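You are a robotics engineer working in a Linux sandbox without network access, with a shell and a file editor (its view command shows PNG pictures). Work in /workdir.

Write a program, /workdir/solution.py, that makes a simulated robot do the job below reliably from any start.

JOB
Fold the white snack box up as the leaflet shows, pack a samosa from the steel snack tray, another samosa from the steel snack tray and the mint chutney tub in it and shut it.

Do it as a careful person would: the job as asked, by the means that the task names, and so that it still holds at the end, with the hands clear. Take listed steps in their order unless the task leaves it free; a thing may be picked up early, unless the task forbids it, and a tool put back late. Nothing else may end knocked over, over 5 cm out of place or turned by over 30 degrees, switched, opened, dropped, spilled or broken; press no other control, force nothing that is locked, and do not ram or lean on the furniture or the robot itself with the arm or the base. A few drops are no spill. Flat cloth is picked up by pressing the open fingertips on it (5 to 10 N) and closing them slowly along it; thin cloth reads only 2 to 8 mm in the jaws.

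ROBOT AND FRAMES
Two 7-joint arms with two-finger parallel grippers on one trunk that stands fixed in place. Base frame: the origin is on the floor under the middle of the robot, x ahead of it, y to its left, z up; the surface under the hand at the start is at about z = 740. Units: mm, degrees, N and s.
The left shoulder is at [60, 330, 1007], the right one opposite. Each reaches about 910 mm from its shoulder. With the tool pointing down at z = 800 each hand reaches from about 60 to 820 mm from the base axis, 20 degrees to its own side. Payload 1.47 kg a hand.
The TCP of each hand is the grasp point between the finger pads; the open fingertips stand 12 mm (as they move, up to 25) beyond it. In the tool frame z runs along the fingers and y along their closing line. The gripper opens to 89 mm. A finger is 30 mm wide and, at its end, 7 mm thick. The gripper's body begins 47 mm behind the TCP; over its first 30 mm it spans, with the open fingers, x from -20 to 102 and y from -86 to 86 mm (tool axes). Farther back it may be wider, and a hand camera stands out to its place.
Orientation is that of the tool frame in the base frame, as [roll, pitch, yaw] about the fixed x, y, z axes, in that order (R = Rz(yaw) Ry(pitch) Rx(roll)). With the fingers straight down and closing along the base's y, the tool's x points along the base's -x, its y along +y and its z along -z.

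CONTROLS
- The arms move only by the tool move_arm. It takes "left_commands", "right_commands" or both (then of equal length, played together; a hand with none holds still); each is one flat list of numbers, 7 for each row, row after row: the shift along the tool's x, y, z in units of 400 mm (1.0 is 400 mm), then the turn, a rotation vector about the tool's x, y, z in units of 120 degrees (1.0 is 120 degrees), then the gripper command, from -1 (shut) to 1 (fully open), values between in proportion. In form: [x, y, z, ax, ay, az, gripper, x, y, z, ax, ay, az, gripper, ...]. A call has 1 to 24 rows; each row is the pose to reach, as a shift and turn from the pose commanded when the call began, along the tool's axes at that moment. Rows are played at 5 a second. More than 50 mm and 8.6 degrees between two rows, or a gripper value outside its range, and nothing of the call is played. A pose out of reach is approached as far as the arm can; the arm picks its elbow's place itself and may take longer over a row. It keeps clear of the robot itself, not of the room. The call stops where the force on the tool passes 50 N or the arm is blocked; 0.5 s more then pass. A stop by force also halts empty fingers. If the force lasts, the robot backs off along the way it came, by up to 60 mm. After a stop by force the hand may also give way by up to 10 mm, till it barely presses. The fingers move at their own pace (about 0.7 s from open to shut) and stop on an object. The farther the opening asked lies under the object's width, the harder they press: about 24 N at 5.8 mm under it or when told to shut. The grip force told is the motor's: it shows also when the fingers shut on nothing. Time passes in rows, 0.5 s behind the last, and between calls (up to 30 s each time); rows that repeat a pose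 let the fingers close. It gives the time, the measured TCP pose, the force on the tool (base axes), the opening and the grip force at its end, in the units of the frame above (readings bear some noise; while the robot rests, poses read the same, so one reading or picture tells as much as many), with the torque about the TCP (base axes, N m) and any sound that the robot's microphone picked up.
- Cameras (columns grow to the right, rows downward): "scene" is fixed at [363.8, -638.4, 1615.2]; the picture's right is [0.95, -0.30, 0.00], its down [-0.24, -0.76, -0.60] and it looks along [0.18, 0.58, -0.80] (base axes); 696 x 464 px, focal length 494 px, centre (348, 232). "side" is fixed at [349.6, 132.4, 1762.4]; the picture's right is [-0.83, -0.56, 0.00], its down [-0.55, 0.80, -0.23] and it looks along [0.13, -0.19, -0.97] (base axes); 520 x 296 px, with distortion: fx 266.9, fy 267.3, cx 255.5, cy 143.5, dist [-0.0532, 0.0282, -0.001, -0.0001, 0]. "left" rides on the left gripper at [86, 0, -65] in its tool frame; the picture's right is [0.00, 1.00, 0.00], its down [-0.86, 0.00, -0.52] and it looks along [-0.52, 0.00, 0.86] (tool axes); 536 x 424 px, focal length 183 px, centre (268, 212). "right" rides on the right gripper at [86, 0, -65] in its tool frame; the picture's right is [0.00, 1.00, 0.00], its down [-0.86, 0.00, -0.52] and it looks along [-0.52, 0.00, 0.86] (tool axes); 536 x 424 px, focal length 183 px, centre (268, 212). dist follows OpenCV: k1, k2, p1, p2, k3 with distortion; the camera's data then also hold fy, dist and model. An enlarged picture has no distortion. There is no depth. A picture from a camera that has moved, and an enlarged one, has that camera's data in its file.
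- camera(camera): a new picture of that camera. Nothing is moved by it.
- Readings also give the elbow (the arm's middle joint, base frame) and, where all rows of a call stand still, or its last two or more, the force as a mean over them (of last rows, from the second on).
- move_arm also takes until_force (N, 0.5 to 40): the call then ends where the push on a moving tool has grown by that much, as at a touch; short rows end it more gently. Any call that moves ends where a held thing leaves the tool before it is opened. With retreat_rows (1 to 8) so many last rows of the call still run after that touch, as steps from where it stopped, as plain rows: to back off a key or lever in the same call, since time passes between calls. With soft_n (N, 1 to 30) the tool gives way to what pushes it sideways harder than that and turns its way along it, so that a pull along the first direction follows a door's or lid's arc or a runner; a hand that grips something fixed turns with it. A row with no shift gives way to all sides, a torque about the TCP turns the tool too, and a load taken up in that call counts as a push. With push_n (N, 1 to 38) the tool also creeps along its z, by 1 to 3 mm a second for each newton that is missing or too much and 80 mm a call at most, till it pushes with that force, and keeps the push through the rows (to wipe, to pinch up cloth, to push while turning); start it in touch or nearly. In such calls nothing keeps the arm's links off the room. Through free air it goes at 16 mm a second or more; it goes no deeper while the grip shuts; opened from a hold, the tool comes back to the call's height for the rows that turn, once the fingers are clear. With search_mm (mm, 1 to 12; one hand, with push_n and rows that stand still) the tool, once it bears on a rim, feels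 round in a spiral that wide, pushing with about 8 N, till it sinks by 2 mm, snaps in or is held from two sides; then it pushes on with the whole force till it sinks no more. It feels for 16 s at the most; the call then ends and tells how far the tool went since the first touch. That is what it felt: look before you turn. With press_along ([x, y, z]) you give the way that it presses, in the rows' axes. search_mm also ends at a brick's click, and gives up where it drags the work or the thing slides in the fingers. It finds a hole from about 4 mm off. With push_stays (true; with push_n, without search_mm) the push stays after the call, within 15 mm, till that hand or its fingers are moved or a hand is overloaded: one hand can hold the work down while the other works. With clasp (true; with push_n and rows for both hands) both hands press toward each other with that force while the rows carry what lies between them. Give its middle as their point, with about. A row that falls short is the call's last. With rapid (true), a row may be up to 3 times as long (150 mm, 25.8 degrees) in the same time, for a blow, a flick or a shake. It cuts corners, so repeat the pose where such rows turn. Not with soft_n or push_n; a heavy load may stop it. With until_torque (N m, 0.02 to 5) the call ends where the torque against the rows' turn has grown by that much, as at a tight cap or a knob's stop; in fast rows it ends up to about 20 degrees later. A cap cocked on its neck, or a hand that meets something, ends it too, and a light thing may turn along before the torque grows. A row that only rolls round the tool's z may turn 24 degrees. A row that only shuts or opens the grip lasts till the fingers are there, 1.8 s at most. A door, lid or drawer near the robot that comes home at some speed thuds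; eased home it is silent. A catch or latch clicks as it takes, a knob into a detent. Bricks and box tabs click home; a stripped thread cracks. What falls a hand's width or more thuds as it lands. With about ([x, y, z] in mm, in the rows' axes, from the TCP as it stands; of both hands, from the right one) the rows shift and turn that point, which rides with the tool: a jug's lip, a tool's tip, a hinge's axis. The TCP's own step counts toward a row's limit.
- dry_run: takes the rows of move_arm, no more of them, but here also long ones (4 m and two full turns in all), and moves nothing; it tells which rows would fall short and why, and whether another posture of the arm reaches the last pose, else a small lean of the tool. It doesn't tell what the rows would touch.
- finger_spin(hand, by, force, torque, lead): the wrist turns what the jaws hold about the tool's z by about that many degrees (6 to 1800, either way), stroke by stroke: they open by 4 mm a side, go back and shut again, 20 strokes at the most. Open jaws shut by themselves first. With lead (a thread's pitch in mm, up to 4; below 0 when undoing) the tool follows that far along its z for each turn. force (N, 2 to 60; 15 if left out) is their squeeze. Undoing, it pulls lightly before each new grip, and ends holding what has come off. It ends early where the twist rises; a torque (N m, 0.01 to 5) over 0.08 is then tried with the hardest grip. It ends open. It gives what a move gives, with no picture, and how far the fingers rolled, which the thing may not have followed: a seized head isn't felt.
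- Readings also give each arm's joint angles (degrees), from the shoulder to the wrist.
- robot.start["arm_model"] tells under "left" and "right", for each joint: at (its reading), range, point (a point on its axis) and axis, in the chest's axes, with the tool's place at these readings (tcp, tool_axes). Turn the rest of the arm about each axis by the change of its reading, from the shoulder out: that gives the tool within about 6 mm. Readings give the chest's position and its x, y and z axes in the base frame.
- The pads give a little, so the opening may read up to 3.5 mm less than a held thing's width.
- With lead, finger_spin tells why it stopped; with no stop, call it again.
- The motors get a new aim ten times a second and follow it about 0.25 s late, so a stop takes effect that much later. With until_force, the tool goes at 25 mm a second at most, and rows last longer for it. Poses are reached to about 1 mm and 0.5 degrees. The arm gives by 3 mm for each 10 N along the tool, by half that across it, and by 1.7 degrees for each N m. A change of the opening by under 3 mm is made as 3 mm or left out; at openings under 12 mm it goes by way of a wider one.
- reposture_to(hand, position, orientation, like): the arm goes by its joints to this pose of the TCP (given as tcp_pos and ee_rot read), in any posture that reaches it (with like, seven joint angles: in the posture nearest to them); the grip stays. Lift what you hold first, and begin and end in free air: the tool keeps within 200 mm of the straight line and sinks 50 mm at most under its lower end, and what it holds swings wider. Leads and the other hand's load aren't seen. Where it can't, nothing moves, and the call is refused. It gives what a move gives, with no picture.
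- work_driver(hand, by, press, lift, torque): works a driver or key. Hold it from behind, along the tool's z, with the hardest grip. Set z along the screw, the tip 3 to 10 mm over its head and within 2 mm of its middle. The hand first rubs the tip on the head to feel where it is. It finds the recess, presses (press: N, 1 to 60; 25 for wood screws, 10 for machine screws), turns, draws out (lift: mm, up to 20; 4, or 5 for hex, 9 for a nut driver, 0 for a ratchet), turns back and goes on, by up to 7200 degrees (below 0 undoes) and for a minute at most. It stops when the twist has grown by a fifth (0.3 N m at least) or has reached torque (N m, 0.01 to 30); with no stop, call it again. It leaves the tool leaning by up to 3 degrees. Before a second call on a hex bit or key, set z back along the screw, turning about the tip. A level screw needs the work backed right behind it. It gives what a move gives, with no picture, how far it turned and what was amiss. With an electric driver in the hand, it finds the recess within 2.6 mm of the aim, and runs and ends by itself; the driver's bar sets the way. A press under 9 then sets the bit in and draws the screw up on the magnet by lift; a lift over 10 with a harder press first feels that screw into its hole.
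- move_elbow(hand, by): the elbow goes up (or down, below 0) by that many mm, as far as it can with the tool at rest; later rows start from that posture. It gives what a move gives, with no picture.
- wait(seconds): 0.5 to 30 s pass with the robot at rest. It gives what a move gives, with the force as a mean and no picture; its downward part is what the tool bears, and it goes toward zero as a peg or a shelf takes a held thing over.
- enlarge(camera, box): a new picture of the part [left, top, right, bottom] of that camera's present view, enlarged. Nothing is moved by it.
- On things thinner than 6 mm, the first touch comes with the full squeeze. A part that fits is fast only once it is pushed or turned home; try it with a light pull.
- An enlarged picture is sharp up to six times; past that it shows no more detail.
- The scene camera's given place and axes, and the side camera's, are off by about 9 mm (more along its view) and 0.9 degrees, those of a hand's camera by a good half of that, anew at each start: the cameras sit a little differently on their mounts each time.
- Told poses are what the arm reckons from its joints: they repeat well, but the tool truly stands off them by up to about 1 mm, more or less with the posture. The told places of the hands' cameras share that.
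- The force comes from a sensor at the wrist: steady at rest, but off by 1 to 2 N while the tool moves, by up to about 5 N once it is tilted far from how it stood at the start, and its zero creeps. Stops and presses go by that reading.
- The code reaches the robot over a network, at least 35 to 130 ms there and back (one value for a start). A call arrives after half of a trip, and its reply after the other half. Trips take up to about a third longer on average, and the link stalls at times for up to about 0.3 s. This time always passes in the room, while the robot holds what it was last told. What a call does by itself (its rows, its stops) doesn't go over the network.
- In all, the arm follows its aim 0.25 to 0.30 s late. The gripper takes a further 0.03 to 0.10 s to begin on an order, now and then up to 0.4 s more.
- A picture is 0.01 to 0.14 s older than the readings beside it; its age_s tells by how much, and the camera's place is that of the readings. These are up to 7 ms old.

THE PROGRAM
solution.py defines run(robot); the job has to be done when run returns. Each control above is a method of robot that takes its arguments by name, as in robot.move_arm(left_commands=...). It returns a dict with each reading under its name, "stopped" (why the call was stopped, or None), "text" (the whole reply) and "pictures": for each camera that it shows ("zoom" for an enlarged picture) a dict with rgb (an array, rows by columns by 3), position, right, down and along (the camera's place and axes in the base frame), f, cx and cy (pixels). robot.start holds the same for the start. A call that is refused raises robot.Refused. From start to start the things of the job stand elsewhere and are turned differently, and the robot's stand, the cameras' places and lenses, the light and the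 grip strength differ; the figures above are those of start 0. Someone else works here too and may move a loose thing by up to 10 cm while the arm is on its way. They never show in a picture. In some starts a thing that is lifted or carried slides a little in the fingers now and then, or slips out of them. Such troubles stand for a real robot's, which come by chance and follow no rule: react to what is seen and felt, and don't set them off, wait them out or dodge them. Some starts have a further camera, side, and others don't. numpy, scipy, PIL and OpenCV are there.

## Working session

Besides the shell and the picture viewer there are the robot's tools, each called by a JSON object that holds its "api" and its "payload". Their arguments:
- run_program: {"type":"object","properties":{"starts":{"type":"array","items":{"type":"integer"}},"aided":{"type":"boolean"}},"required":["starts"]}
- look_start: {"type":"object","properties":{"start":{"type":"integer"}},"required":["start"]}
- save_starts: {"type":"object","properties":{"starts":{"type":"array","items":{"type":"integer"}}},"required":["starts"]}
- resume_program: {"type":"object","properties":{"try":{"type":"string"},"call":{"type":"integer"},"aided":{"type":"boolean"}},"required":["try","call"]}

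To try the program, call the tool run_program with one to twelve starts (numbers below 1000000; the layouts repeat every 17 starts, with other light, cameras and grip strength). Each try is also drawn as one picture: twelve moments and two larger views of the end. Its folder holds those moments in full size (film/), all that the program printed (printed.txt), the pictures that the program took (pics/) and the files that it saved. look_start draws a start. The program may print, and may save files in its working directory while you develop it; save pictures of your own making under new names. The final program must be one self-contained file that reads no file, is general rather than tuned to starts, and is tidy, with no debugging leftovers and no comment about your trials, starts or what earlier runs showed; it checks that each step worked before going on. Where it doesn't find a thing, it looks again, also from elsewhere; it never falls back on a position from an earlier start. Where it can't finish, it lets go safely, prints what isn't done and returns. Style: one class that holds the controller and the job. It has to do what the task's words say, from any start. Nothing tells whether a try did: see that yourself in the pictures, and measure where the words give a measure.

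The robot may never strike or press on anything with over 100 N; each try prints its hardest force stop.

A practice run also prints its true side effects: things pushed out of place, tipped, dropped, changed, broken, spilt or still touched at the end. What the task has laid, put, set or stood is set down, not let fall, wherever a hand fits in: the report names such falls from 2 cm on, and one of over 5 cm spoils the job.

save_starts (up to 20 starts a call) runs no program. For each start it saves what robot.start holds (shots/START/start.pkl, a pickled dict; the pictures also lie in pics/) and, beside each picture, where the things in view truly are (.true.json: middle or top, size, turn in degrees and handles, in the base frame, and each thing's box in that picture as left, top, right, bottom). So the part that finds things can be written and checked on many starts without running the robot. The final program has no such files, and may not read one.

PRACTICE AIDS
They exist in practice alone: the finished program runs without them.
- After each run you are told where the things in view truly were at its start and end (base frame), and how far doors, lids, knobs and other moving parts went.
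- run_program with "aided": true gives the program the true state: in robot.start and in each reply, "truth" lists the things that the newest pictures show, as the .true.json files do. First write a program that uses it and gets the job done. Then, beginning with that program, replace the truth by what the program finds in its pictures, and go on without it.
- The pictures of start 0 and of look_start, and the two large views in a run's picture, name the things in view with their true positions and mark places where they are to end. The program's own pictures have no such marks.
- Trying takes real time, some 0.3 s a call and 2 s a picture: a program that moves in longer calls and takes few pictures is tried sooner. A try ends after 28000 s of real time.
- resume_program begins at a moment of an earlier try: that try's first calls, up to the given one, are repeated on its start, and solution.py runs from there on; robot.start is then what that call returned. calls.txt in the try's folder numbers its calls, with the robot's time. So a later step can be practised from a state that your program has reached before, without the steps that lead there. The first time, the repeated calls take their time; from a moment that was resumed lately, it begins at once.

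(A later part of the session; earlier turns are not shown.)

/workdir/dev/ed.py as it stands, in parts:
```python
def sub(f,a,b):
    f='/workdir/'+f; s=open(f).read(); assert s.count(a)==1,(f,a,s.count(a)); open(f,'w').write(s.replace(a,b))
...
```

View /workdir/v/sam2.png

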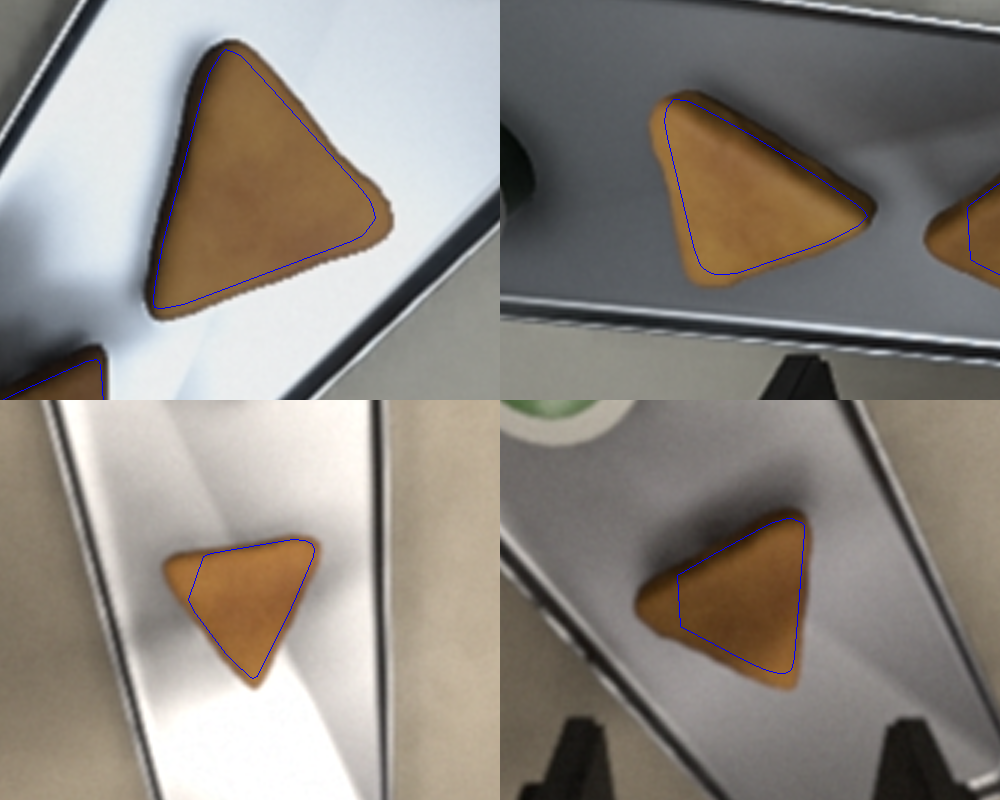

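```bash
cd /workdir; for d in runs/097_* runs/093_start145 runs/094_start112; do echo -n "$d "; grep -B1 '== back wall' $d/log.txt | head -1 | cut -c1-90 | tr '\n' ' '; grep -E 'lock_front move_arm' $d/trace.txt | head -2 | sed -E 's/.*move_arm \| l (\[[^]]*\]) F(\[[^]]*\]) (w[^ ]*).*(top:[0-9]+ inn:[0-9]+).*/\1 \3 \4/' | tr '\n' ' '; echo; done; grep -E 'roll_front|lock_front' runs/097_start155/trace.txt | sed 's/ NS.*@/ @/' | cut -c1-220;  grep -E 'roll_front|lock_front' runs/097_start154/trace.txt | sed 's/ NS.*@/ @/' | cut -c1-220
```

```text
runs/097_start153   #195 441s 0.93 [ 0.5 -3.1  0.2] front:40(-1) top:6(-4) inn:43(+5) NFE:90(-4) [  2.3 -80.4  30.3] w12.8/2 top:48 inn:128 [  1.1 -80.9  25.3] w12.8/1 top:50 inn:128 
runs/097_start154   #182 420s 0.96 [ 0.3 -1.  -0.3] front:41(+0) top:11(-9) inn:38(+9) [  0.9 -80.4  30.4] w12.8/2 top:52 inn:128 [ -0.6 -80.4  26.2] w12.5/2 top:53 inn:127 
runs/097_start155   #168 372s 0.87 [-0.2 -2.1  0.1] front:41(-1) inn:43(+5) [  1.6 -79.7  30.1] w12.8/2 top:46 inn:129 [  1.2 -80.9  24.4] w12.4/1 top:49 inn:128 
runs/097_start158   #214 479s 0.94 [ 0.2  1.8 -0.3] front:41(+1) inn:42(+3) [  1.  -80.   29.6] w13.2/3 top:52 inn:128 [  0.8 -79.7  25.1] w12.8/2 top:53 inn:127 
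runs/097_start159   #162 358s 0.87 [-2.7 -2.1  0.4] front:42(-0) inn:40(+4) NBE:88(+4) [  1.1 -81.2  30.8] w12.9/2 top:51 inn:128 [  0.2 -81.3  25.4] w12.5/2 top:52 inn:127 
runs/097_start160   #163 367s 0.88 [ 0.5  0.2 -0. ] front:42(-1) inn:40(+6) FFE:89(+5) [  1.4 -80.3  30.6] w12.8/2 top:52 inn:128 [  0.9 -80.3  25.4] w12.8/2 top:53 inn:127 
runs/097_start162   #176 403s 0.85 [-0.6  0.4 -0.3] front:40(-0) inn:46(+4) [  1.4 -80.2  31.6] w13.3/3 top:52 inn:128 [  0.7 -80.   27. ] w12.7/3 top:52 inn:127 
runs/097_start164   #185 415s 0.96 [-0.7 -0.4  0.3] front:41(-1) inn:44(+4) [  0.4 -80.3  31.1] w12.8/2 top:51 inn:128 [ -0.7 -80.3  25.2] w12.4/2 top:52 inn:127 
runs/097_start165   #157 356s 0.95 [-0.2 -0.6  0.4] front:42(+0) top:6(-4) inn:41(+4) [  1.5 -80.1  30.1] w12.8/2 top:51 inn:128 [  1.1 -80.5  24.3] w12.4/1 top:52 inn:127 
runs/097_start167   #149 341s 0.97 [ 0.7 -0.7  0.1] front:41(-0) inn:44(+3) [  1.5 -80.4  30.2] w12.8/2 top:52 inn:128 [  0.6 -80.7  25.6] w12.4/1 top:52 inn:127 
runs/093_start145   #178 415s 0.90 [-1.4 -1.9 -0.4] front:42(-1) inn:46(+0) [  1.6 -80.6  30. ] w12.8/2 top:52 inn:128 [  1.3 -80.7  25.3] w12.8/2 top:53 inn:127 
runs/094_start112   #168 378s 0.86 [ 0.1 -1.3 -0.2] front:42(-1) inn:42(+5) FFE:89(+6) [  1.3 -81.4  29.3] w12.8/2 top:52 inn:128 [ -0.1 -81.3  24.2] w12.8/2 top:52 inn:127 
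169 376s fold_front>roll_front>travel move_arm | l [   0.3 -178.8   70.4] F[-0.5 -0.3  0.3] w39.6/0 j[9. 3.] | r [-0.8 52.1  1.3] F[ 0.1  0.9 24.2] w48.5/6 j[  6. 113.] || front:41 top:4 inn:43 @450,-112,181
170 378s fold_front>roll_front move_arm | l [  -0.2 -145.4   67.3] F[-0.4 -0.8  0.2] w39.6/0 j[10.  7.] | r [-0.8 52.1  1.3] F[ 0.2  0.9 24.5] w48.5/6 j[  6. 113.] || front:48 top:5 inn:47 @450,-112,181
171 381s fold_front>roll_front move_arm | l [   0.1 -109.2   70.3] F[-1.  -1.1  1.3] w34.3/0 j[11. 13.] | r [-0.8 52.   1.3] F[ 0.3  0.8 24.3] w48.5/6 j[  6. 113.] || front:66 top:8 inn:59 @450,-112,181
172 383s fold_front>roll_front move_arm | l [ -0.5 -89.   60.3] F[-1.4 -1.2  1.8] w42.8/0 j[12. 15.] | r [-0.8 52.   1.3] F[ 0.1  0.8 24.3] w48.5/6 j[  6. 113.] || front:81 top:12 inn:72 @450,-112,181
173 385s fold_front>roll_front move_arm | l [ -0.4 -74.5  52.5] F[-0.4 -1.4  2.5] w37.2/0 j[12. 18.] | r [-0.8 52.   1.3] F[ 0.1  0.9 24.3] w48.5/7 j[  6. 113.] || front:90 top:14 inn:83 @450,-112,181
174 387s fold_front>roll_front move_arm | l [ -0.2 -65.   45.6] F[ 0.2 -2.8  3.2] w37.6/1 j[12. 19.] | r [-0.7 52.   1.3] F[ 0.2  0.9 24.3] w48.5/6 j[  6. 113.] || front:90 top:14 inn:92 @450,-112,181
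175 388s fold_front>roll_front move_arm | l [ -0.8 -66.5  38.6] F[-0.3 -2.9  4.2] w34.0/1 j[10. 21.] | r [-0.7 52.   1.3] F[ 0.2  0.9 24.2] w48.5/6 j[  6. 113.] || front:90 top:13 inn:106 @450,-112,181
176 390s fold_front>roll_front move_arm | l [ -0.4 -69.2  33.1] F[-1.7 -0.9  0.7] w28.4/1 j[ 5. 31.] | r [-0.8 52.   1.3] F[ 0.2  0.8 24.3] w48.5/6 j[  6. 113.] || front:90 top:12 inn:122 @450,-112,181 STOP stopped in ro
177 391s fold_front>roll_front move_arm | l [ -0.4 -68.7  33.2] F[-0.1 -3.9  3.1] w28.7/2 j[ 5. 31.] | r [-0.8 52.   1.3] F[ 0.2  1.  24.2] w48.5/6 j[  6. 113.] || front:90 top:12 inn:122 @450,-112,181
178 392s fold_front>roll_front move_arm | l [ -0.7 -71.8  30.4] F[ 0.5 -4.4  4.6] w22.4/3 j[ 1. 38.] | r [-0.7 52.1  1.3] F[ 0.3  0.9 24.3] w48.5/7 j[  6. 113.] || front:90 top:11 inn:135 @450,-112,181
179 394s fold_front>roll_front move_arm | l [ -0.7 -75.1  28.7] F[-0.4 -3.8  5.4] w16.0/7 j[-2. 44.] | r [-0.7 52.1  1.3] F[ 0.1  1.  24.2] w48.5/6 j[  6. 113.] || front:90 top:20 inn:139 @450,-112,181
180 395s fold_front>roll_front move_arm | l [ -0.8 -80.   27. ] F[ 2.2 -8.4  9.4] w6.0/20 j[-2. 44.] | r [-0.7 52.1  1.3] F[ 0.4  1.1 24. ] w48.5/6 j[  6. 113.] || front:90 top:52 inn:127 @450,-112,181
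181 398s fold_front>lock_front move_arm | l [  1.6 -79.7  30.1] F[ 0.8  2.4 -0.3] w12.8/2 j[-40. 115.] | r [-0.8 52.1  1.3] F[ 0.1  0.8 24.4] w48.5/6 j[  6. 113.] || front:90 top:46 inn:129 @450,-112,181
182 399s fold_front>lock_front move_arm | l [  1.2 -80.9  24.4] F[-0.1  1.9  1.6] w12.4/1 j[-40. 116.] | r [-0.7 52.   1.3] F[ 0.3  0.7 24.1] w48.5/6 j[  6. 113.] || front:90 top:49 inn:128 @450,-112,181
183 401s fold_front>lock_front>press move_arm | l [  0.4 -81.4  18.6] F[0.9 1.4 7.2] w12.4/1 j[-40. 116.] | r [-0.7 52.   1.3] F[ 0.2  0.6 24.1] w48.5/7 j[  6. 113.] || front:90 top:51 inn:127 @450,-112,181
184 403s fold_front>lock_front>press move_arm | l [  1.  -80.5  16.4] F[ 3.1 -0.5 17.7] w12.8/2 j[-39. 116.] | r [-0.6 52.   1.3] F[ 0.1  0.8 23.8] w48.5/6 j[  6. 113.] || front:90 top:72 inn:106 @450,-112,181
185 405s fold_front>lock_front>press move_arm | l [  1.  -80.3  15.6] F[ 5.9 -3.9 29.3] w12.8/2 j[-39. 115.] | r [-0.6 52.   1.3] F[ 0.   0.9 23.8] w48.5/6 j[  6. 113.] || front:90 top:72 inn:106 @450,-112,181
186 407s fold_front>lock_front>press move_arm | l [  0.5 -81.4  15.4] F[1.1 0.6 8.3] w10.0/27 j[-39. 116.] | r [-0.8 52.   1.2] F[ 0.   0.6 23.9] w48.5/6 j[  6. 113.] || front:90 top:72 inn:108 @450,-112,181
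187 408s fold_front>lock_front>press move_arm | l [  0.3 -80.9  15.1] F[ 5.7 -5.4 29.1] w12.4/0 j[-39. 115.] | r [-0.7 52.   1.3] F[-0.3  0.7 23.5] w48.5/6 j[  5. 113.] || front:90 top:72 inn:107 @450,-112,181
188 410s fold_front>lock_front>press move_arm | l [  0.1 -81.4  15.1] F[ 0.1 -0.3  4.6] w9.5/28 j[-39. 116.] | r [-0.8 52.   1.2] F[ 0.2  0.7 23.9] w48.5/6 j[  6. 113.] || front:90 top:73 inn:107 @450,-112,181
189 412s fold_front>lock_front>press move_arm | l [  0.1 -80.7  13.4] F[ 5.4 -6.  33.7] w12.1/0 j[-38. 115.] | r [-0.7 52.   1.3] F[-0.3  0.8 23.4] w48.5/6 j[  5. 113.] || front:90 top:95 inn:86 @450,-112,181 !! heard: c
190 413s fold_front>lock_front move_arm | l [ -0.6 -81.9  15.2] F[-0.  -0.7 13.2] w29.9/0 j[-39. 115.] | r [-0.8 52.   1.3] F[ 0.1  0.6 23.8] w48.5/6 j[  5. 113.] || front:90 top:95 inn:86 @450,-112,181
191 415s fold_front>lock_front>rise>settle move_arm | l [  2.4 -82.4  76.3] F[-0.6 -0.5 -0.6] w29.9/0 j[-39. 108.] | r [-0.9 52.   1.2] F[ 0.3  0.7 24. ] w48.5/6 j[  6. 113.] || front:90 top:93 inn:86 @450,-112,181
192 416s fold_front>lock_front>rise>settle move_arm | l [  0.7 -80.1  91.9] F[-1.1 -0.5 -0.4] w29.9/0 j[-38. 103.] | r [-0.9 52.   1.2] F[ 0.4  0.8 24.6] w48.5/6 j[  6. 113.] || front:90 top:93 inn:86 @450,-112,181
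183 425s fold_front>roll_front>travel move_arm | l [  -0.5 -178.5   70.6] F[-0.  1. -1.] w39.7/0 j[14.  3.] | r [-0.6 54.   0.6] F[-0.9  1.  23.8] w48.0/6 j[ 24. 124.] || front:41 top:11 inn:38 @473,-214,163
184 426s fold_front>roll_front move_arm | l [  -0.3 -145.6   68.1] F[ 0.2  0.7 -0.9] w39.7/0 j[14.  6.] | r [-0.5 53.9  0.6] F[-1.2  0.7 23.6] w48.0/7 j[ 24. 124.] || front:47 top:11 inn:40 @473,-214,163
185 430s fold_front>roll_front move_arm | l [  -0.7 -109.8   70.5] F[0.  0.2 0. ] w34.7/0 j[15. 10.] | r [-0.5 53.9  0.6] F[-0.8  0.5 23.1] w48.0/7 j[ 24. 124.] || front:64 top:15 inn:51 @473,-214,163
186 432s fold_front>roll_front move_arm | l [ -0.2 -89.6  60.1] F[-0.3  0.4  0.9] w41.3/0 j[15. 12.] | r [-0.5 53.9  0.6] F[-1.3  0.5 23.3] w48.0/7 j[ 24. 124.] || front:78 top:20 inn:66 @473,-214,163
187 435s fold_front>roll_front move_arm | l [ -0.3 -73.8  53. ] F[0.9 0.9 1.6] w36.0/1 j[14. 14.] | r [-0.4 53.9  0.5] F[-1.3  0.8 23.3] w47.7/7 j[ 24. 124.] || front:90 top:22 inn:75 @473,-214,163
188 436s fold_front>roll_front move_arm | l [ -0.  -64.7  45.1] F[-0.5  0.5  1. ] w35.5/0 j[14. 15.] | r [-0.5 53.9  0.6] F[-1.1  0.7 23.3] w48.0/7 j[ 24. 124.] || front:90 top:22 inn:86 @473,-214,163
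189 438s fold_front>roll_front move_arm | l [ -0.1 -65.6  38.7] F[-0.6  1.2  0.9] w32.8/0 j[13. 16.] | r [-0.4 53.9  0.6] F[-1.2  1.1 23.4] w48.0/7 j[ 24. 124.] || front:90 top:22 inn:99 @473,-214,163
190 440s fold_front>roll_front move_arm | l [ -0.5 -68.   33.8] F[0.3 0.3 2.3] w26.9/1 j[ 9. 22.] | r [-0.4 53.8  0.6] F[-1.2  0.7 23.5] w48.0/7 j[ 24. 124.] || front:90 top:21 inn:116 @473,-214,163
191 441s fold_front>roll_front move_arm | l [ -0.  -71.4  30.2] F[ 0.2 -0.2  2.4] w21.1/1 j[ 5. 27.] | r [-0.4 53.8  0.6] F[-1.1  0.5 23.2] w48.0/6 j[ 24. 124.] || front:89 top:20 inn:130 @473,-214,163
192 442s fold_front>roll_front move_arm | l [ -0.1 -75.1  27.8] F[ 1.1 -1.2  4.3] w11.5/20 j[ 2. 32.] | r [-0.4 53.8  0.6] F[-1.   0.7 23.1] w48.0/6 j[ 24. 124.] || front:90 top:32 inn:135 @473,-214,163
193 444s fold_front>roll_front move_arm | l [  0.7 -78.3  24.7] F[ 3.7 -1.7  4.1] w6.1/28 j[ 2. 31.] | r [-0.4 53.8  0.6] F[-1.2  0.7 23.2] w48.0/7 j[ 24. 124.] || front:90 top:52 inn:127 @473,-214,163
194 447s fold_front>lock_front move_arm | l [  0.9 -80.4  30.4] F[ 1.9  4.5 -0.3] w12.8/2 j[-46.  84.] | r [-0.4 53.7  0.5] F[-1.   0.4 23.1] w48.0/7 j[ 24. 124.] || front:91 top:52 inn:128 @473,-214,163
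195 448s fold_front>lock_front move_arm | l [ -0.6 -80.4  26.2] F[1.1 3.8 2.6] w12.5/2 j[-46.  84.] | r [-0.4 53.6  0.5] F[-0.7  0.4 23.2] w48.0/7 j[ 24. 124.] || front:90 top:53 inn:127 @473,-214,163
196 450s fold_front>lock_front>press move_arm | l [ -0.8 -80.6  19.6] F[1.2 3.6 5.3] w12.5/2 j[-46.  85.] | r [-0.4 53.6  0.5] F[-1.2  0.1 23.1] w48.0/7 j[ 24. 124.] || front:90 top:53 inn:126 @473,-214,163
197 452s fold_front>lock_front>press move_arm | l [ -0.4 -80.2  15.8] F[ 4.1  2.3 16.6] w12.0/1 j[-45.  84.] | r [-0.4 53.5  0.6] F[-1.1 -0.  22.9] w48.0/7 j[ 24. 124.] || front:90 top:88 inn:92 @473,-214,163 !! heard: c
198 454s fold_front>lock_front>press move_arm | l [ -0.2 -79.2  15.1] F[ 8.3  0.2 27.3] w12.0/0 j[-44.  84.] | r [-0.4 53.6  0.4] F[-0.5 -0.3 24.5] w48.0/8 j[ 24. 124.] || front:90 top:91 inn:89 @473,-214,163
199 455s fold_front>lock_front move_arm | l [ -0.6 -80.6  16. ] F[ 1.6  3.6 12.2] w30.1/0 j[-45.  84.] | r [-0.5 53.5  0.4] F[-0.2 -0.2 25.2] w48.3/8 j[ 24. 124.] || front:90 top:91 inn:89 @473,-214,163
200 456s fold_front>lock_front>rise>settle move_arm | l [  1.5 -83.4  74. ] F[0.4 0.3 0.5] w30.1/0 j[-45.  79.] | r [-0.5 53.5  0.4] F[-0.1 -0.1 24.1] w48.0/7 j[ 24. 124.] || front:90 top:90 inn:89 @473,-214,163
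201 457s fold_front>lock_front>rise>settle move_arm | l [  0.1 -78.9  91.6] F[0.7 0.3 0.3] w30.1/0 j[-43.  76.] | r [-0.5 53.5  0.4] F[-0.3 -0.5 24.4] w48.0/8 j[ 24. 124.] || front:90 top:90 inn:89 @473,-214,163
```

```bash
cd /workdir && wc -l src/*.py && cat dev/mk2.sh && cat dev/ed.py && cat src/p4.py
```

```text
    4 src/end.py
  237 src/p1.py
  198 src/p2.py
  171 src/p3.py
  216 src/p4.py
  243 src/p5.py
  284 src/p6.py
  178 src/p7.py
 1531 total
cd /workdir; cat src/p[1-9].py "$@" > solution.py; python3 -c "import ast;ast.parse(open('solution.py').read())"
def sub(f,a,b):
    f='/workdir/'+f; s=open(f).read(); assert s.count(a)==1,(f,a,s.count(a)); open(f,'w').write(s.replace(a,b))
def between(f,a,z,b):
    f='/workdir/'+f; s=open(f).read(); assert s.count(a)==1,(f,a,s.count(a)); i=s.index(a); j=s.index(z,i+len(a)) if z else len(s); open(f,'w').write(s[:i]+b+s[j:])

    def locate(self, view, creases=()):
        """Take the box's pose and the angles of these creases from a picture. Gives the share of edges found, or 0."""
        slack = np.zeros(STATE_SIZE)
        slack[POSE] = 6, 6, 2
        slack[[i for i in CREASE.values() if abs(self.state[i]) > 3]] = 1.5
        slack[FRONT] *= self.angle('front wall') < 80
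        slack[[CREASE[name] for name in creases]] = 5
        before, fits = self.state.copy(), []
        for searches in ([None], [(20, 11.2, 4)] * 2, [(120, 48, 8), (20, 11.2, 4)]):
            self.state = before.copy()
            for search in searches:
                if search:
                    self.search(view, *search)
                self.fit([view], slack)
                for name in creases:
                    self.search_crease(view, name)
            fits.append((self.fit([view], slack), self.state))
            if fits[-1][0] > 0.8:
                break
        share, state = max(fits, key=lambda fit: fit[0])
        self.state = state if share > 0.62 else before
        return share * (share > 0.62)

    def still_there(self, hand):
        """Whether a picture from where the hand is shows the box about where it was last seen."""
        known = self.state.copy()
        in_place = self.locate(self.photograph(hand)) and np.linalg.norm((self.state - known)[POSE] * (1, 1, 2)) < 15
        self.state = known
        return in_place

    def angle(self, name):
        return self.state[CREASE[name]]

    def hover(self, hand, spot, camera=None, height=125):
        """Bring the open hand to this spot, its camera as near to that heading (box frame) as the wrist allows."""
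        spot = self.within_reach(hand, spot, least=230)
        out = heading(spot - self.shoulder[hand])
        twist = 0 if camera is None else np.clip(wrap(heading(self.direction(camera)) - out), -150, 150)
        self.settle(hand, self.route(hand, (spot, self.tool_axes(out + twist), 89), height))

    def inspect(self, hand, y, *creases):
        """Look at the box from above this place on its middle line, and from higher up if that fails."""
        camera = -90 if hand == self.hands['front'] else 90
        for x, z in ((0, 150), (40, 230)):
            self.hover(hand, self.place(x, y, z + 40 * (self.angle('back wall') > 10)), camera)
            view = self.photograph(hand)
            if self.locate(view, creases):
                break
        else:
            raise Trouble('the box was lost from sight')
        if self.holding and np.linalg.norm(self.in_box(self.measured(self.holding.hand)[0]) - self.holding.at) > 18:
            raise Trouble('the box has moved under the hand that holds it')
        return view

    # ------------------------------------------------------------------ seeing the counter and the snacks

    def overview(self, aside):
        """Pictures from high over the counter, each camera looking straight down."""
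        for hand, y in zip(HANDS, (200, -250)):
            self.rise(hand, 200)
            self.move(hand, [(vec(400, self.aim[hand][0][1], 1070), None, 89)])
            self.reposture(hand, vec(400, y + aside, 1060), self.tool_axes(0, -31))
        return [self.photograph(hand) for hand in HANDS]

    def spot_blank(self, view):
        """Search a whole picture for the flat blank."""
        self.state[POSE] = *(view.position[:2] + (-25, 50)), 180
        found = self.search(view, 220, 180, 11) > 0.42
        self.search(view, 12, 4.8, 4)
        return found

    def survey(self):
        """Find the blank, learn from it how the hand cameras sit, map the counter and find the snacks."""
        for aside in (0, 0, -120, 120):
            self.state[:] = 0
            views = self.overview(aside)
            if not any(self.spot_blank(view) for view in reversed(views)):
                continue
            spots = sorted((self.place(0, y, 190) for y in (-120, 180)), key=lambda spot: -spot[1])
            spots = {hand: self.within_reach(hand, spot, least=230) for hand, spot in zip(HANDS, spots)}
            for twists in ((0, 0), (45, 90, 90), (0, -90, -90)):
                self.play({hand: [(spot, self.tool_axes(heading(spot - self.shoulder[hand]) + twist), 89) for twist in twists]
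                           for hand, spot in spots.items()})
                views += [self.photograph(hand) for hand in HANDS]
            slack = np.zeros(STATE_SIZE)
            slack[POSE] = 20, 20, 5
            for hand in HANDS:
                slack[MOUNT[hand]], slack[OFFSET[hand]] = (5, 5, 8, 0.6, 0.6, 0.6), 1.5
            if self.fit(views, slack, (12, 8, 5, 2.5, 1.5)) < 0.75:
                continue
            self.state[OFFSET['left'] + OFFSET['right']] = 0
            self.map_counter(views)
            snacks = max((self.snacks_in(view) for view in views), key=len)
            if snacks:
                self.supply = np.mean([snack.middle for snack in snacks], axis=0)
                self.map_tray()
                self.handedness = 1 if self.supply[1] > self.place(0, 70, 0)[1] else -1
                self.hands['front'], self.hands['lid'] = HANDS[::self.handedness]
                return
        raise Trouble('the flat box and the snacks were not found')

    def from_above(self, view, points):
        """The picture's log colours at these points, and which of the points it shows from steeply above."""
        uv = self.project(view, points)
        steep = unit(self.eye(view)[0] - points)[..., 2] > 0.45
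        return pixels(view.log, uv), (pixels(view.clear, uv) > 0.99) & steep

    def hues(self, view, colour):
        """Warmth and greenness of log colours, with the white card as zero."""
        colour = colour - self.tint[view.hand][0]
        return colour @ (1, 0, -1), colour @ (-0.5, 1, -0.5)

    def like_counter(self, view, colour):
        (warmth, green), (usual_warmth, usual_green) = (self.hues(view, c) for c in (colour, self.tint[view.hand][1]))
        return (warmth > 0.55 * usual_warmth) & (warmth < 2.6 * usual_warmth) & (abs(green - usual_green) < 0.07)

    def map_counter(self, views):
        """Map how far each spot of the counter is from its edge, and from the things that stand on it."""
        card = panel_at(self.in_box(MAP)) >= 0
        inside = signed_distance(card) * MAP_CELL
        seen = [self.from_above(view, MAP) for view in views]
        for hand in HANDS:
            own = [look for view, look in zip(views, seen) if view.hand == hand]
            self.tint[hand] = [np.median(np.concatenate([colour[shown & zone] for colour, shown in own]), axis=0)
                               for zone in (inside > 12, (inside < -10) & (inside > -60))]
        votes = sum(shown & self.like_counter(view, colour) & (colour[..., 1] > self.tint[view.hand][1][1] - 0.9)
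                    for view, (colour, shown) in zip(views, seen))
        looks = sum(shown for _, shown in seen)
        bare = ndimage.binary_opening(votes > 0.4 * looks, iterations=2)
        labels = ndimage.label(bare | (inside > -9))[0]
        bare &= labels == np.median(labels[card])

        def hulls(*masks):
            filled = np.zeros(card.shape, np.uint8)
            for mask in masks:
                cv2.fillConvexPoly(filled, cv2.convexHull(np.argwhere(mask)[:, ::-1].astype(np.int32)), 1)
            return filled > 0

        self.to_edge = signed_distance(hulls(bare)) * MAP_CELL
        covered = (self.to_edge > 10) & (looks > 0) & ~bare & (inside < -4.5)
        labels, count = ndimage.label(ndimage.binary_opening(covered, iterations=2))
        self.to_things = signed_distance(~hulls(*(labels == i + 1 for i in range(count)))) * MAP_CELL

    def map_tray(self):
        """Take the thing that the snacks lie on for the tray: a rectangle, whose corner may stand on the blank."""
        labels = ndimage.label(self.to_things < 0)[0]
        label = labels.flat[np.argmin(np.linalg.norm(MAP - self.supply, axis=2) + 1e4 * (labels == 0))]
        middle, sides, angle = cv2.minAreaRect(MAP[labels == label][:, :2].astype(np.float32))
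        middle = vec(*middle, COUNTER)
        self.tray = middle, angle + 90 * np.argmin(sides), min(sides)
        beyond = abs((MAP - middle) @ np.column_stack([way(angle), way(angle + 90)])) - np.divide(sides, 2) + 15
        self.to_tray = np.linalg.norm(beyond.clip(0), axis=2) + beyond.max(axis=2).clip(None, 0) - 15
        self.to_things = np.minimum(self.to_things, self.to_tray)

    @staticmethod
    def samosas(grid, cell, golden):
        """The triangles in a mask of the golden cells of a grid; two that touch are parted at their neck."""
        labels, count = ndimage.label(ndimage.distance_transform_edt(golden) * cell > 10)
        away, nearest = ndimage.distance_transform_edt(labels == 0, return_indices=True)
        labels = labels[tuple(nearest)] * (golden & (away * cell < 20))
        found = []
        for points in (grid[labels == i + 1] for i in range(count)):
            middle = points.mean(axis=0)
            reaches = ((points - middle) @ ROUND.T).max(axis=0)
            apex = np.degrees(np.angle(reaches @ (ROUND @ (1, 1j, 0)) ** 3)) / 3
            if 1200 < len(points) * cell ** 2 < 3200 and reaches.max() < 48:
                found.append(SimpleNamespace(kind='samosa', middle=middle, points=points, closings=apex + vec(0, 120, 240)))
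        return found

    @staticmethod
    def tubs(grid, cell, green):
        """The round labels in a grid's greenness, which glare may wash out."""
        found = []
        for level in (0.14, 0.1, 0.07, 0.05):
            mask = (green > level).astype(np.uint8)
            for operation, width in ((cv2.MORPH_CLOSE, 4), (cv2.MORPH_OPEN, 3)):
                disc = cv2.getStructuringElement(cv2.MORPH_ELLIPSE, (2 * int(width / cell / 2) + 1,) * 2)
                mask = cv2.morphologyEx(mask, operation, disc)
            for hull in map(cv2.convexHull, cv2.findContours(mask, cv2.RETR_EXTERNAL, cv2.CHAIN_APPROX_SIMPLE)[0]):
                moments = cv2.moments(hull)
                if 17 < np.sqrt(moments['m00'] / np.pi) * cell < 23:
                    centre = vec(moments['m10'], moments['m01']) / moments['m00']
                    middle = grid[0, 0] + vec(*centre[::-1], 0) * cell
                    is_round = moments['m00'] > 0.8 * np.pi * np.sum((hull - centre) ** 2, axis=2).max()
                    if is_round and all(np.linalg.norm(tub.middle - middle) > 25 for tub in found):
                        found.append(SimpleNamespace(
                            kind='chutney tub', middle=middle, points=middle + 25.5 * ROUND, closings=range(0, 360, 15)))
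        return found

    def snacks_in(self, view):
        """The samosas and tubs in a picture, with their outlines on the counter and the distance to the tray's rim."""
        eye = self.eye(view)[0]
        cell = (eye[2] - COUNTER) / 230
        steps = np.arange(-280, 281) * cell
        grid = np.dstack(np.meshgrid(eye[0] + steps, eye[1] + steps, COUNTER, indexing='ij'))

        def hues_at(height):
            uv = self.project(view, grid + UP * height)
            framed = np.all((uv > 0) & (uv < view.log.shape[1::-1]), axis=2)
            return [hue * framed for hue in self.hues(view, pixels(view.log, uv))]

        warmth, green = hues_at(27)
        snacks = self.samosas(grid, cell, np.minimum(hues_at(7)[0], hues_at(21)[0]) > 0.45)
        snacks += self.tubs(grid, cell, green * (warmth < 0.35))
        snacks = [snack for snack in snacks if self.mapped(self.to_edge, snack.middle) > 0]
        colour, shown = self.from_above(view, grid + UP * 12)
        bare = ndimage.binary_opening(self.like_counter(view, colour) & shown, iterations=3)
        to_rim = abs(signed_distance(bare) * cell + 5) - 5
        for snack in snacks:
            snack.to_rim = lambda points: pixels(to_rim.astype(np.float32), (points[:, 1::-1] - grid[0, 0, 1::-1]) / cell)
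        return snacks

    @staticmethod
    def mapped(field, points):
        return pixels(field.astype(np.float32), (points[..., 1::-1] - MAP[0, 0, 1::-1]) / MAP_CELL)
```

```bash
cd /workdir && cat src/p7.py src/end.py; cat /tmp/q.py
```

```text
    # ------------------------------------------------------------------ packing

    def look_down(self, hand, spot):
        """A picture from over this spot of the counter."""
        out = unit((spot - self.shoulder[hand]) * (1, 1, 0))
        self.hover(hand, vec(*(spot - 50 * out)[:2], COUNTER + 190), height=190)
        return self.photograph(hand)

    def in_slot(self, snack, kind, slot):
        """Whether a snack lies in this place in the box, out of the way of the lid's wings and flap."""
        points = self.in_box(snack.points)
        return (snack.kind == kind and np.linalg.norm(self.in_box(snack.middle)[:2] - slot) < 22
                and abs(points[:, 0]).max() < 86 and points[:, 1].min() > -58 and points[:, 1].max() < 70)

    def grasp(self, hand, snack, others):
        """The best pose for the open hand round a snack, with its width between the pads and the hand's nod."""
        choices = []
        for closing in snack.closings:
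            across, camera = way(closing), closing - 90 * self.handedness
            extent = (snack.points - snack.middle) @ across
            width, middle = np.ptp(extent), snack.middle + across * (extent.max() + extent.min()) / 2
            opening = min(width + 15, 89)
            fingers = np.array([middle + across * side * (opening / 2 + back) + way(camera) * along
                                for side in (-1, 1) for back in (0, 8) for along in (-15, 0, 15)])
            to_walls = abs(np.max(abs(self.in_box(fingers)[:, :2]) - (96, 78), axis=1)) - 3
            to_others = [np.linalg.norm(other.points[::5, None] - fingers, axis=2).min() for other in others]
            room = min(snack.to_rim(fingers).min() + 3, to_walls.min(), *to_others, 6)
            for nod in range(0, -36, -7):
                axes = self.tool_axes(camera, nod)
                position = middle + UP * (9 - 15 * sin(nod)) - axes[:, 2] * tip_length(width)
                twist = abs(self.twist(hand, position, axes)[0])
                if 205 < np.hypot(*(position - 247 * axes[:, 2] - self.shoulder[hand])[:2]) < 698 and twist < 155:
                    turning = Rotation.from_matrix(self.aim[hand][1].T @ axes).magnitude()
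                    choices.append((room + nod / 7 - twist / 90 - turning, (position, axes, opening), width, nod))
                    break
        if not choices:
            raise Trouble(f'the {snack.kind} is out of reach')
        return max(choices, key=lambda choice: choice[0])[1:]

    def reach_for(self, hand, kind, filled):
        """Find a loose snack of this kind and bring the open hand over it, looking again till it stays put."""
        def loose(view, near):
            snacks = self.snacks_in(view)
            fitting = [s for s in snacks if s.kind == kind and not any(self.in_slot(s, *slot) for slot in filled)]
            snack = min(fitting, key=lambda s: np.linalg.norm(s.middle - near), default=None)
            return snack, [other for other in snacks if other is not snack]

        box = self.place(0, 0, 0)
        for spot in [self.supply, (self.supply + box) / 2, box] + [self.supply + 150 * way(angle) for angle in (0, 180, 90, -90)]:
            snack, others = loose(self.look_down(hand, spot), self.shoulder[hand])
            for lift in (75, 75, 140, 75, 140) if snack else ():
                (position, axes, opening), _, _ = self.grasp(hand, snack, others)
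                self.move(hand, self.route(hand, (position + lift * UP, axes, opening), 125) + [(None, None, None)])
                seen = loose(self.photograph(hand), snack.middle)
                if seen[0]:
                    snack, others = seen
                    choice = self.grasp(hand, snack, others)
                    if np.linalg.norm(choice[0][0] - position) < 6 and np.trace(axes.T @ choice[0][1]) > 2.97:
                        return choice
        raise Trouble(f'no {kind} was found')

    def gripping(self, hand):
        return self.reading[f'{hand}_grip_force'] > 1

    def pick(self, hand, pose, width):
        """Go down round a snack and close in small steps, so that it is held without being dented."""
        self.move(hand, [(pose[0] + 35 * UP, *pose[1:])], 15)
        self.move(hand, [pose], 5, until_force=4)
        if self.aim[hand][0][2] - pose[0][2] < 5:
            self.carrying = hand
            for opening in np.arange(width + 2, width - 10, -0.7):
                self.move(hand, [(None, None, opening + 4)] * 2)
                self.move(hand, [(None, None, opening)] * 3)
                if self.reading[f'{hand}_grip_force'] > 3:
                    return True
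        self.carrying = None
        self.move(hand, [(None, None, pose[2])] * 2)
        return False

    def set_down(self, hand, lowest):
        """Lower what the hand holds till it touches, at most to this height of the TCP, and let go."""
        for _ in range(3):
            self.move(hand, [(vec(*self.aim[hand][0][:2], lowest), None, None)], 4, until_force=2)
            if self.aim[hand][0][2] < lowest + 16:
                break
        self.move(hand, [(None, None, self.aim[hand][2] + 12)] * 2)
        self.carrying = None

    def carry(self, hand, slot, width, nod):
        """Take the snack in the hand to its slot, round the open lid if that is in between."""
        def over(x, y, z):
            return *self.between((x, y, z), 180, width, max(nod, -21))[:2], self.aim[hand][2]

        x, y, _ = self.in_box(self.aim[hand][0])
        detour = [(215, max(y, 360))] * bool(y > 80 and x < 150) + [(215, 14)] * bool(y > 80)
        self.move(hand, [(self.aim[hand][0] + 30 * UP, None, None)], 8)
        for spot in detour + [slot]:
            if not self.gripping(hand) or self.move(hand, self.route(hand, over(*spot, 82), 100), 25):
                return
        if not self.still_there(hand):
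            self.move(hand, [over(0, 0, 180)], 25)
            if not self.locate(self.photograph(hand)):
                raise Trouble('the box was lost from sight')
            self.move(hand, self.route(hand, over(*slot, 82), 100), 25)
        if self.gripping(hand):
            self.set_down(hand, over(*slot, 3 - 15 * sin(max(nod, -21)))[0][2])

    def pack(self):
        """Put the snacks in their slots one by one; what has slipped or lies askew is found and taken again."""
        hand = self.hands['front']
        self.park(other_hand(hand))
        for _ in range(12):
            view = self.look_down(hand, self.place(0, 0, 0))
            if not self.locate(view):
                raise Trouble('the box was lost from sight')
            snacks = self.snacks_in(view)
            filled = [slot for slot in SLOTS if any(self.in_slot(snack, *slot) for snack in snacks)]
            if len(filled) == len(SLOTS):
                return
            kind, slot = next(slot for slot in SLOTS if slot not in filled)
            pose, width, nod = self.reach_for(hand, kind, filled)
            if self.pick(hand, pose, width):
                self.carry(hand, slot, width, nod)
                self.carrying = None
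        raise Trouble('the snacks would not stay in their places')

    # ------------------------------------------------------------------ the job

    def withdraw(self):
        """Set down what is carried, and take both hands up and off the box; together, if one is in the other's way."""
        if self.carrying:
            self.sync(self.carrying)
            self.set_down(self.carrying, COUNTER + 24)
        for hand in sorted(HANDS, key=lambda hand: bool(self.holding) and hand == self.holding.hand):
            self.sync(hand)
            self.move(hand, [(self.aim[hand][0] + 3 * UP, None, max(self.aim[hand][2], 30))] * 2)
            try:
                self.rise(hand, 190)
            except Trouble:
                self.play({either: self.way_up(either, self.aim[either][0][2] - COUNTER + 150) for either in HANDS})
            if self.holding and hand != self.holding.hand:
                self.park(hand)
        self.holding = None

    def do(self, stage):
        """Do a stage; after a mishap, look afresh and go on from what is seen."""
        work = {
            'sides': lambda: [self.fold(f'{side} side') for side in ('near', 'far')],
            'back ears': lambda: [self.turn_ear(side, 'back') for side in ('far', 'near')],
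            'front ears': lambda: [self.turn_ear(side, 'front') for side in ('far', 'near')],
            'front wall': self.fold_front, 'back wall': self.raise_back, 'packing': self.pack, 'lid': self.shut,
        }.get(stage, lambda: self.fold(stage))
        for tries_left in (2, 1, 0):
            try:
                self.get_ready(stage)
                work()
                return
            except Trouble as trouble:
                if not tries_left:
                    raise
                print(f'{stage}: {trouble}; trying again')
                self.withdraw()

    def run(self):
        left = list(NEEDS)
        try:
            self.survey()
            while left:
                self.do(left[0])
                left.pop(0)
            print('The box is folded, packed and shut.')
        except (Trouble, self.robot.Refused) as trouble:
            print(f'Stopped: {trouble}. Not done: {", ".join(left)}.')
        try:
            self.withdraw()
        except (Trouble, self.robot.Refused) as trouble:
            print(f'The hands could not be taken clear: {trouble}.')


def run(robot):
    Packer(robot).run()
import pickle,sys
src=''.join(open(f'/workdir/src/p{i}.py').read() for i in range(1,8)); exec(src)
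ims=[]
for run,n in (('097_start159',283),('097_start159',285),('097_start160',306),('097_start160',308)):
    d=pickle.load(open(f'/workdir/runs/{run}/v{n:04d}.pkl','rb')); ck=pickle.load(open(f'/workdir/runs/{run}/ck_packing.pkl','rb'))
    b=Packer.__new__(Packer); vars(b).update(ck); b.state=d['state']; b.measured=lambda h:d['tcps'][h]
    v=b.prepare(d['hand'],d['picture']); im=cv2.resize(d['picture']['rgb'],None,fx=3,fy=3,interpolation=cv2.INTER_CUBIC)
    S=b.snacks_in(v); c=None
    for s in S:
        if s.kind=='samosa':
            uv=b.project(v,s.points+14*UP)*3+1
            cv2.polylines(im,[cv2.convexHull(uv.astype(np.int32))],True,(0,0,255),1)
            w=[np.ptp(s.points@way(a)) for a in s.closings]; print(run,n,s.middle.round(),np.round(w),len(s.points)*((b.eye(v)[0][2]-COUNTER)/230)**2)
            if s.middle[1]>50: c=uv.mean(axis=0).astype(int)
    ims.append(im[max(c[1]-200,0):,max(c[0]-250,0):][:400,:500])
cv2.imwrite('/workdir/v/sam2.png',np.vstack([np.hstack(ims[:2]),np.hstack(ims[2:])])[...,::-1])
```

```bash
cd /workdir && python3 /tmp/q.py && python3 - <<'E'
import sys; sys.path.insert(0,'dev')
from ed import *
sub('src/p4.py',"""        labels, count = ndimage.label(ndimage.distance_transform_edt(golden) * cell > 10)
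        away, nearest = ndimage.distance_transform_edt(labels == 0, return_indices=True)
        labels = labels[tuple(nearest)] * (golden & (away * cell < 20))
""","""        cores = ndimage.distance_transform_edt(golden) * cell > 10
        labels, count = ndimage.label(ndimage.binary_dilation(cores, iterations=2))
        away, nearest = ndimage.distance_transform_edt(~cores, return_indices=True)
        labels = labels[tuple(nearest)] * (golden & (away * cell < 20))
""")
E
echo after; python3 /tmp/q.py
```

```text
097_start159 283 [682. 256. 740.] [52. 53. 52.] 1769.859680971737
097_start159 283 [740. 190. 740.] [52. 54. 53.] 1801.4070287594507
097_start159 285 [680. 257. 740.] [42. 54. 54.] 1738.1071891722208
097_start159 285 [740. 190. 740.] [53. 56. 54.] 1979.3772237418336
097_start160 306 [584. 110. 740.] [39. 51. 52.] 1588.5125180033376
097_start160 308 [583. 110. 740.] [39. 52. 51.] 1587.9234850672813
after
097_start159 283 [682. 256. 740.] [52. 53. 52.] 1769.859680971737
097_start159 283 [740. 190. 740.] [52. 54. 53.] 1801.4070287594507
097_start159 285 [682. 256. 740.] [54. 54. 54.] 1916.7861061262136
097_start159 285 [740. 190. 740.] [53. 56. 54.] 1979.3772237418336
097_start160 306 [586. 112. 740.] [51. 51. 52.] 1771.113881830919
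097_start160 308 [585. 112. 740.] [51. 52. 52.] 1772.8337181245286
```

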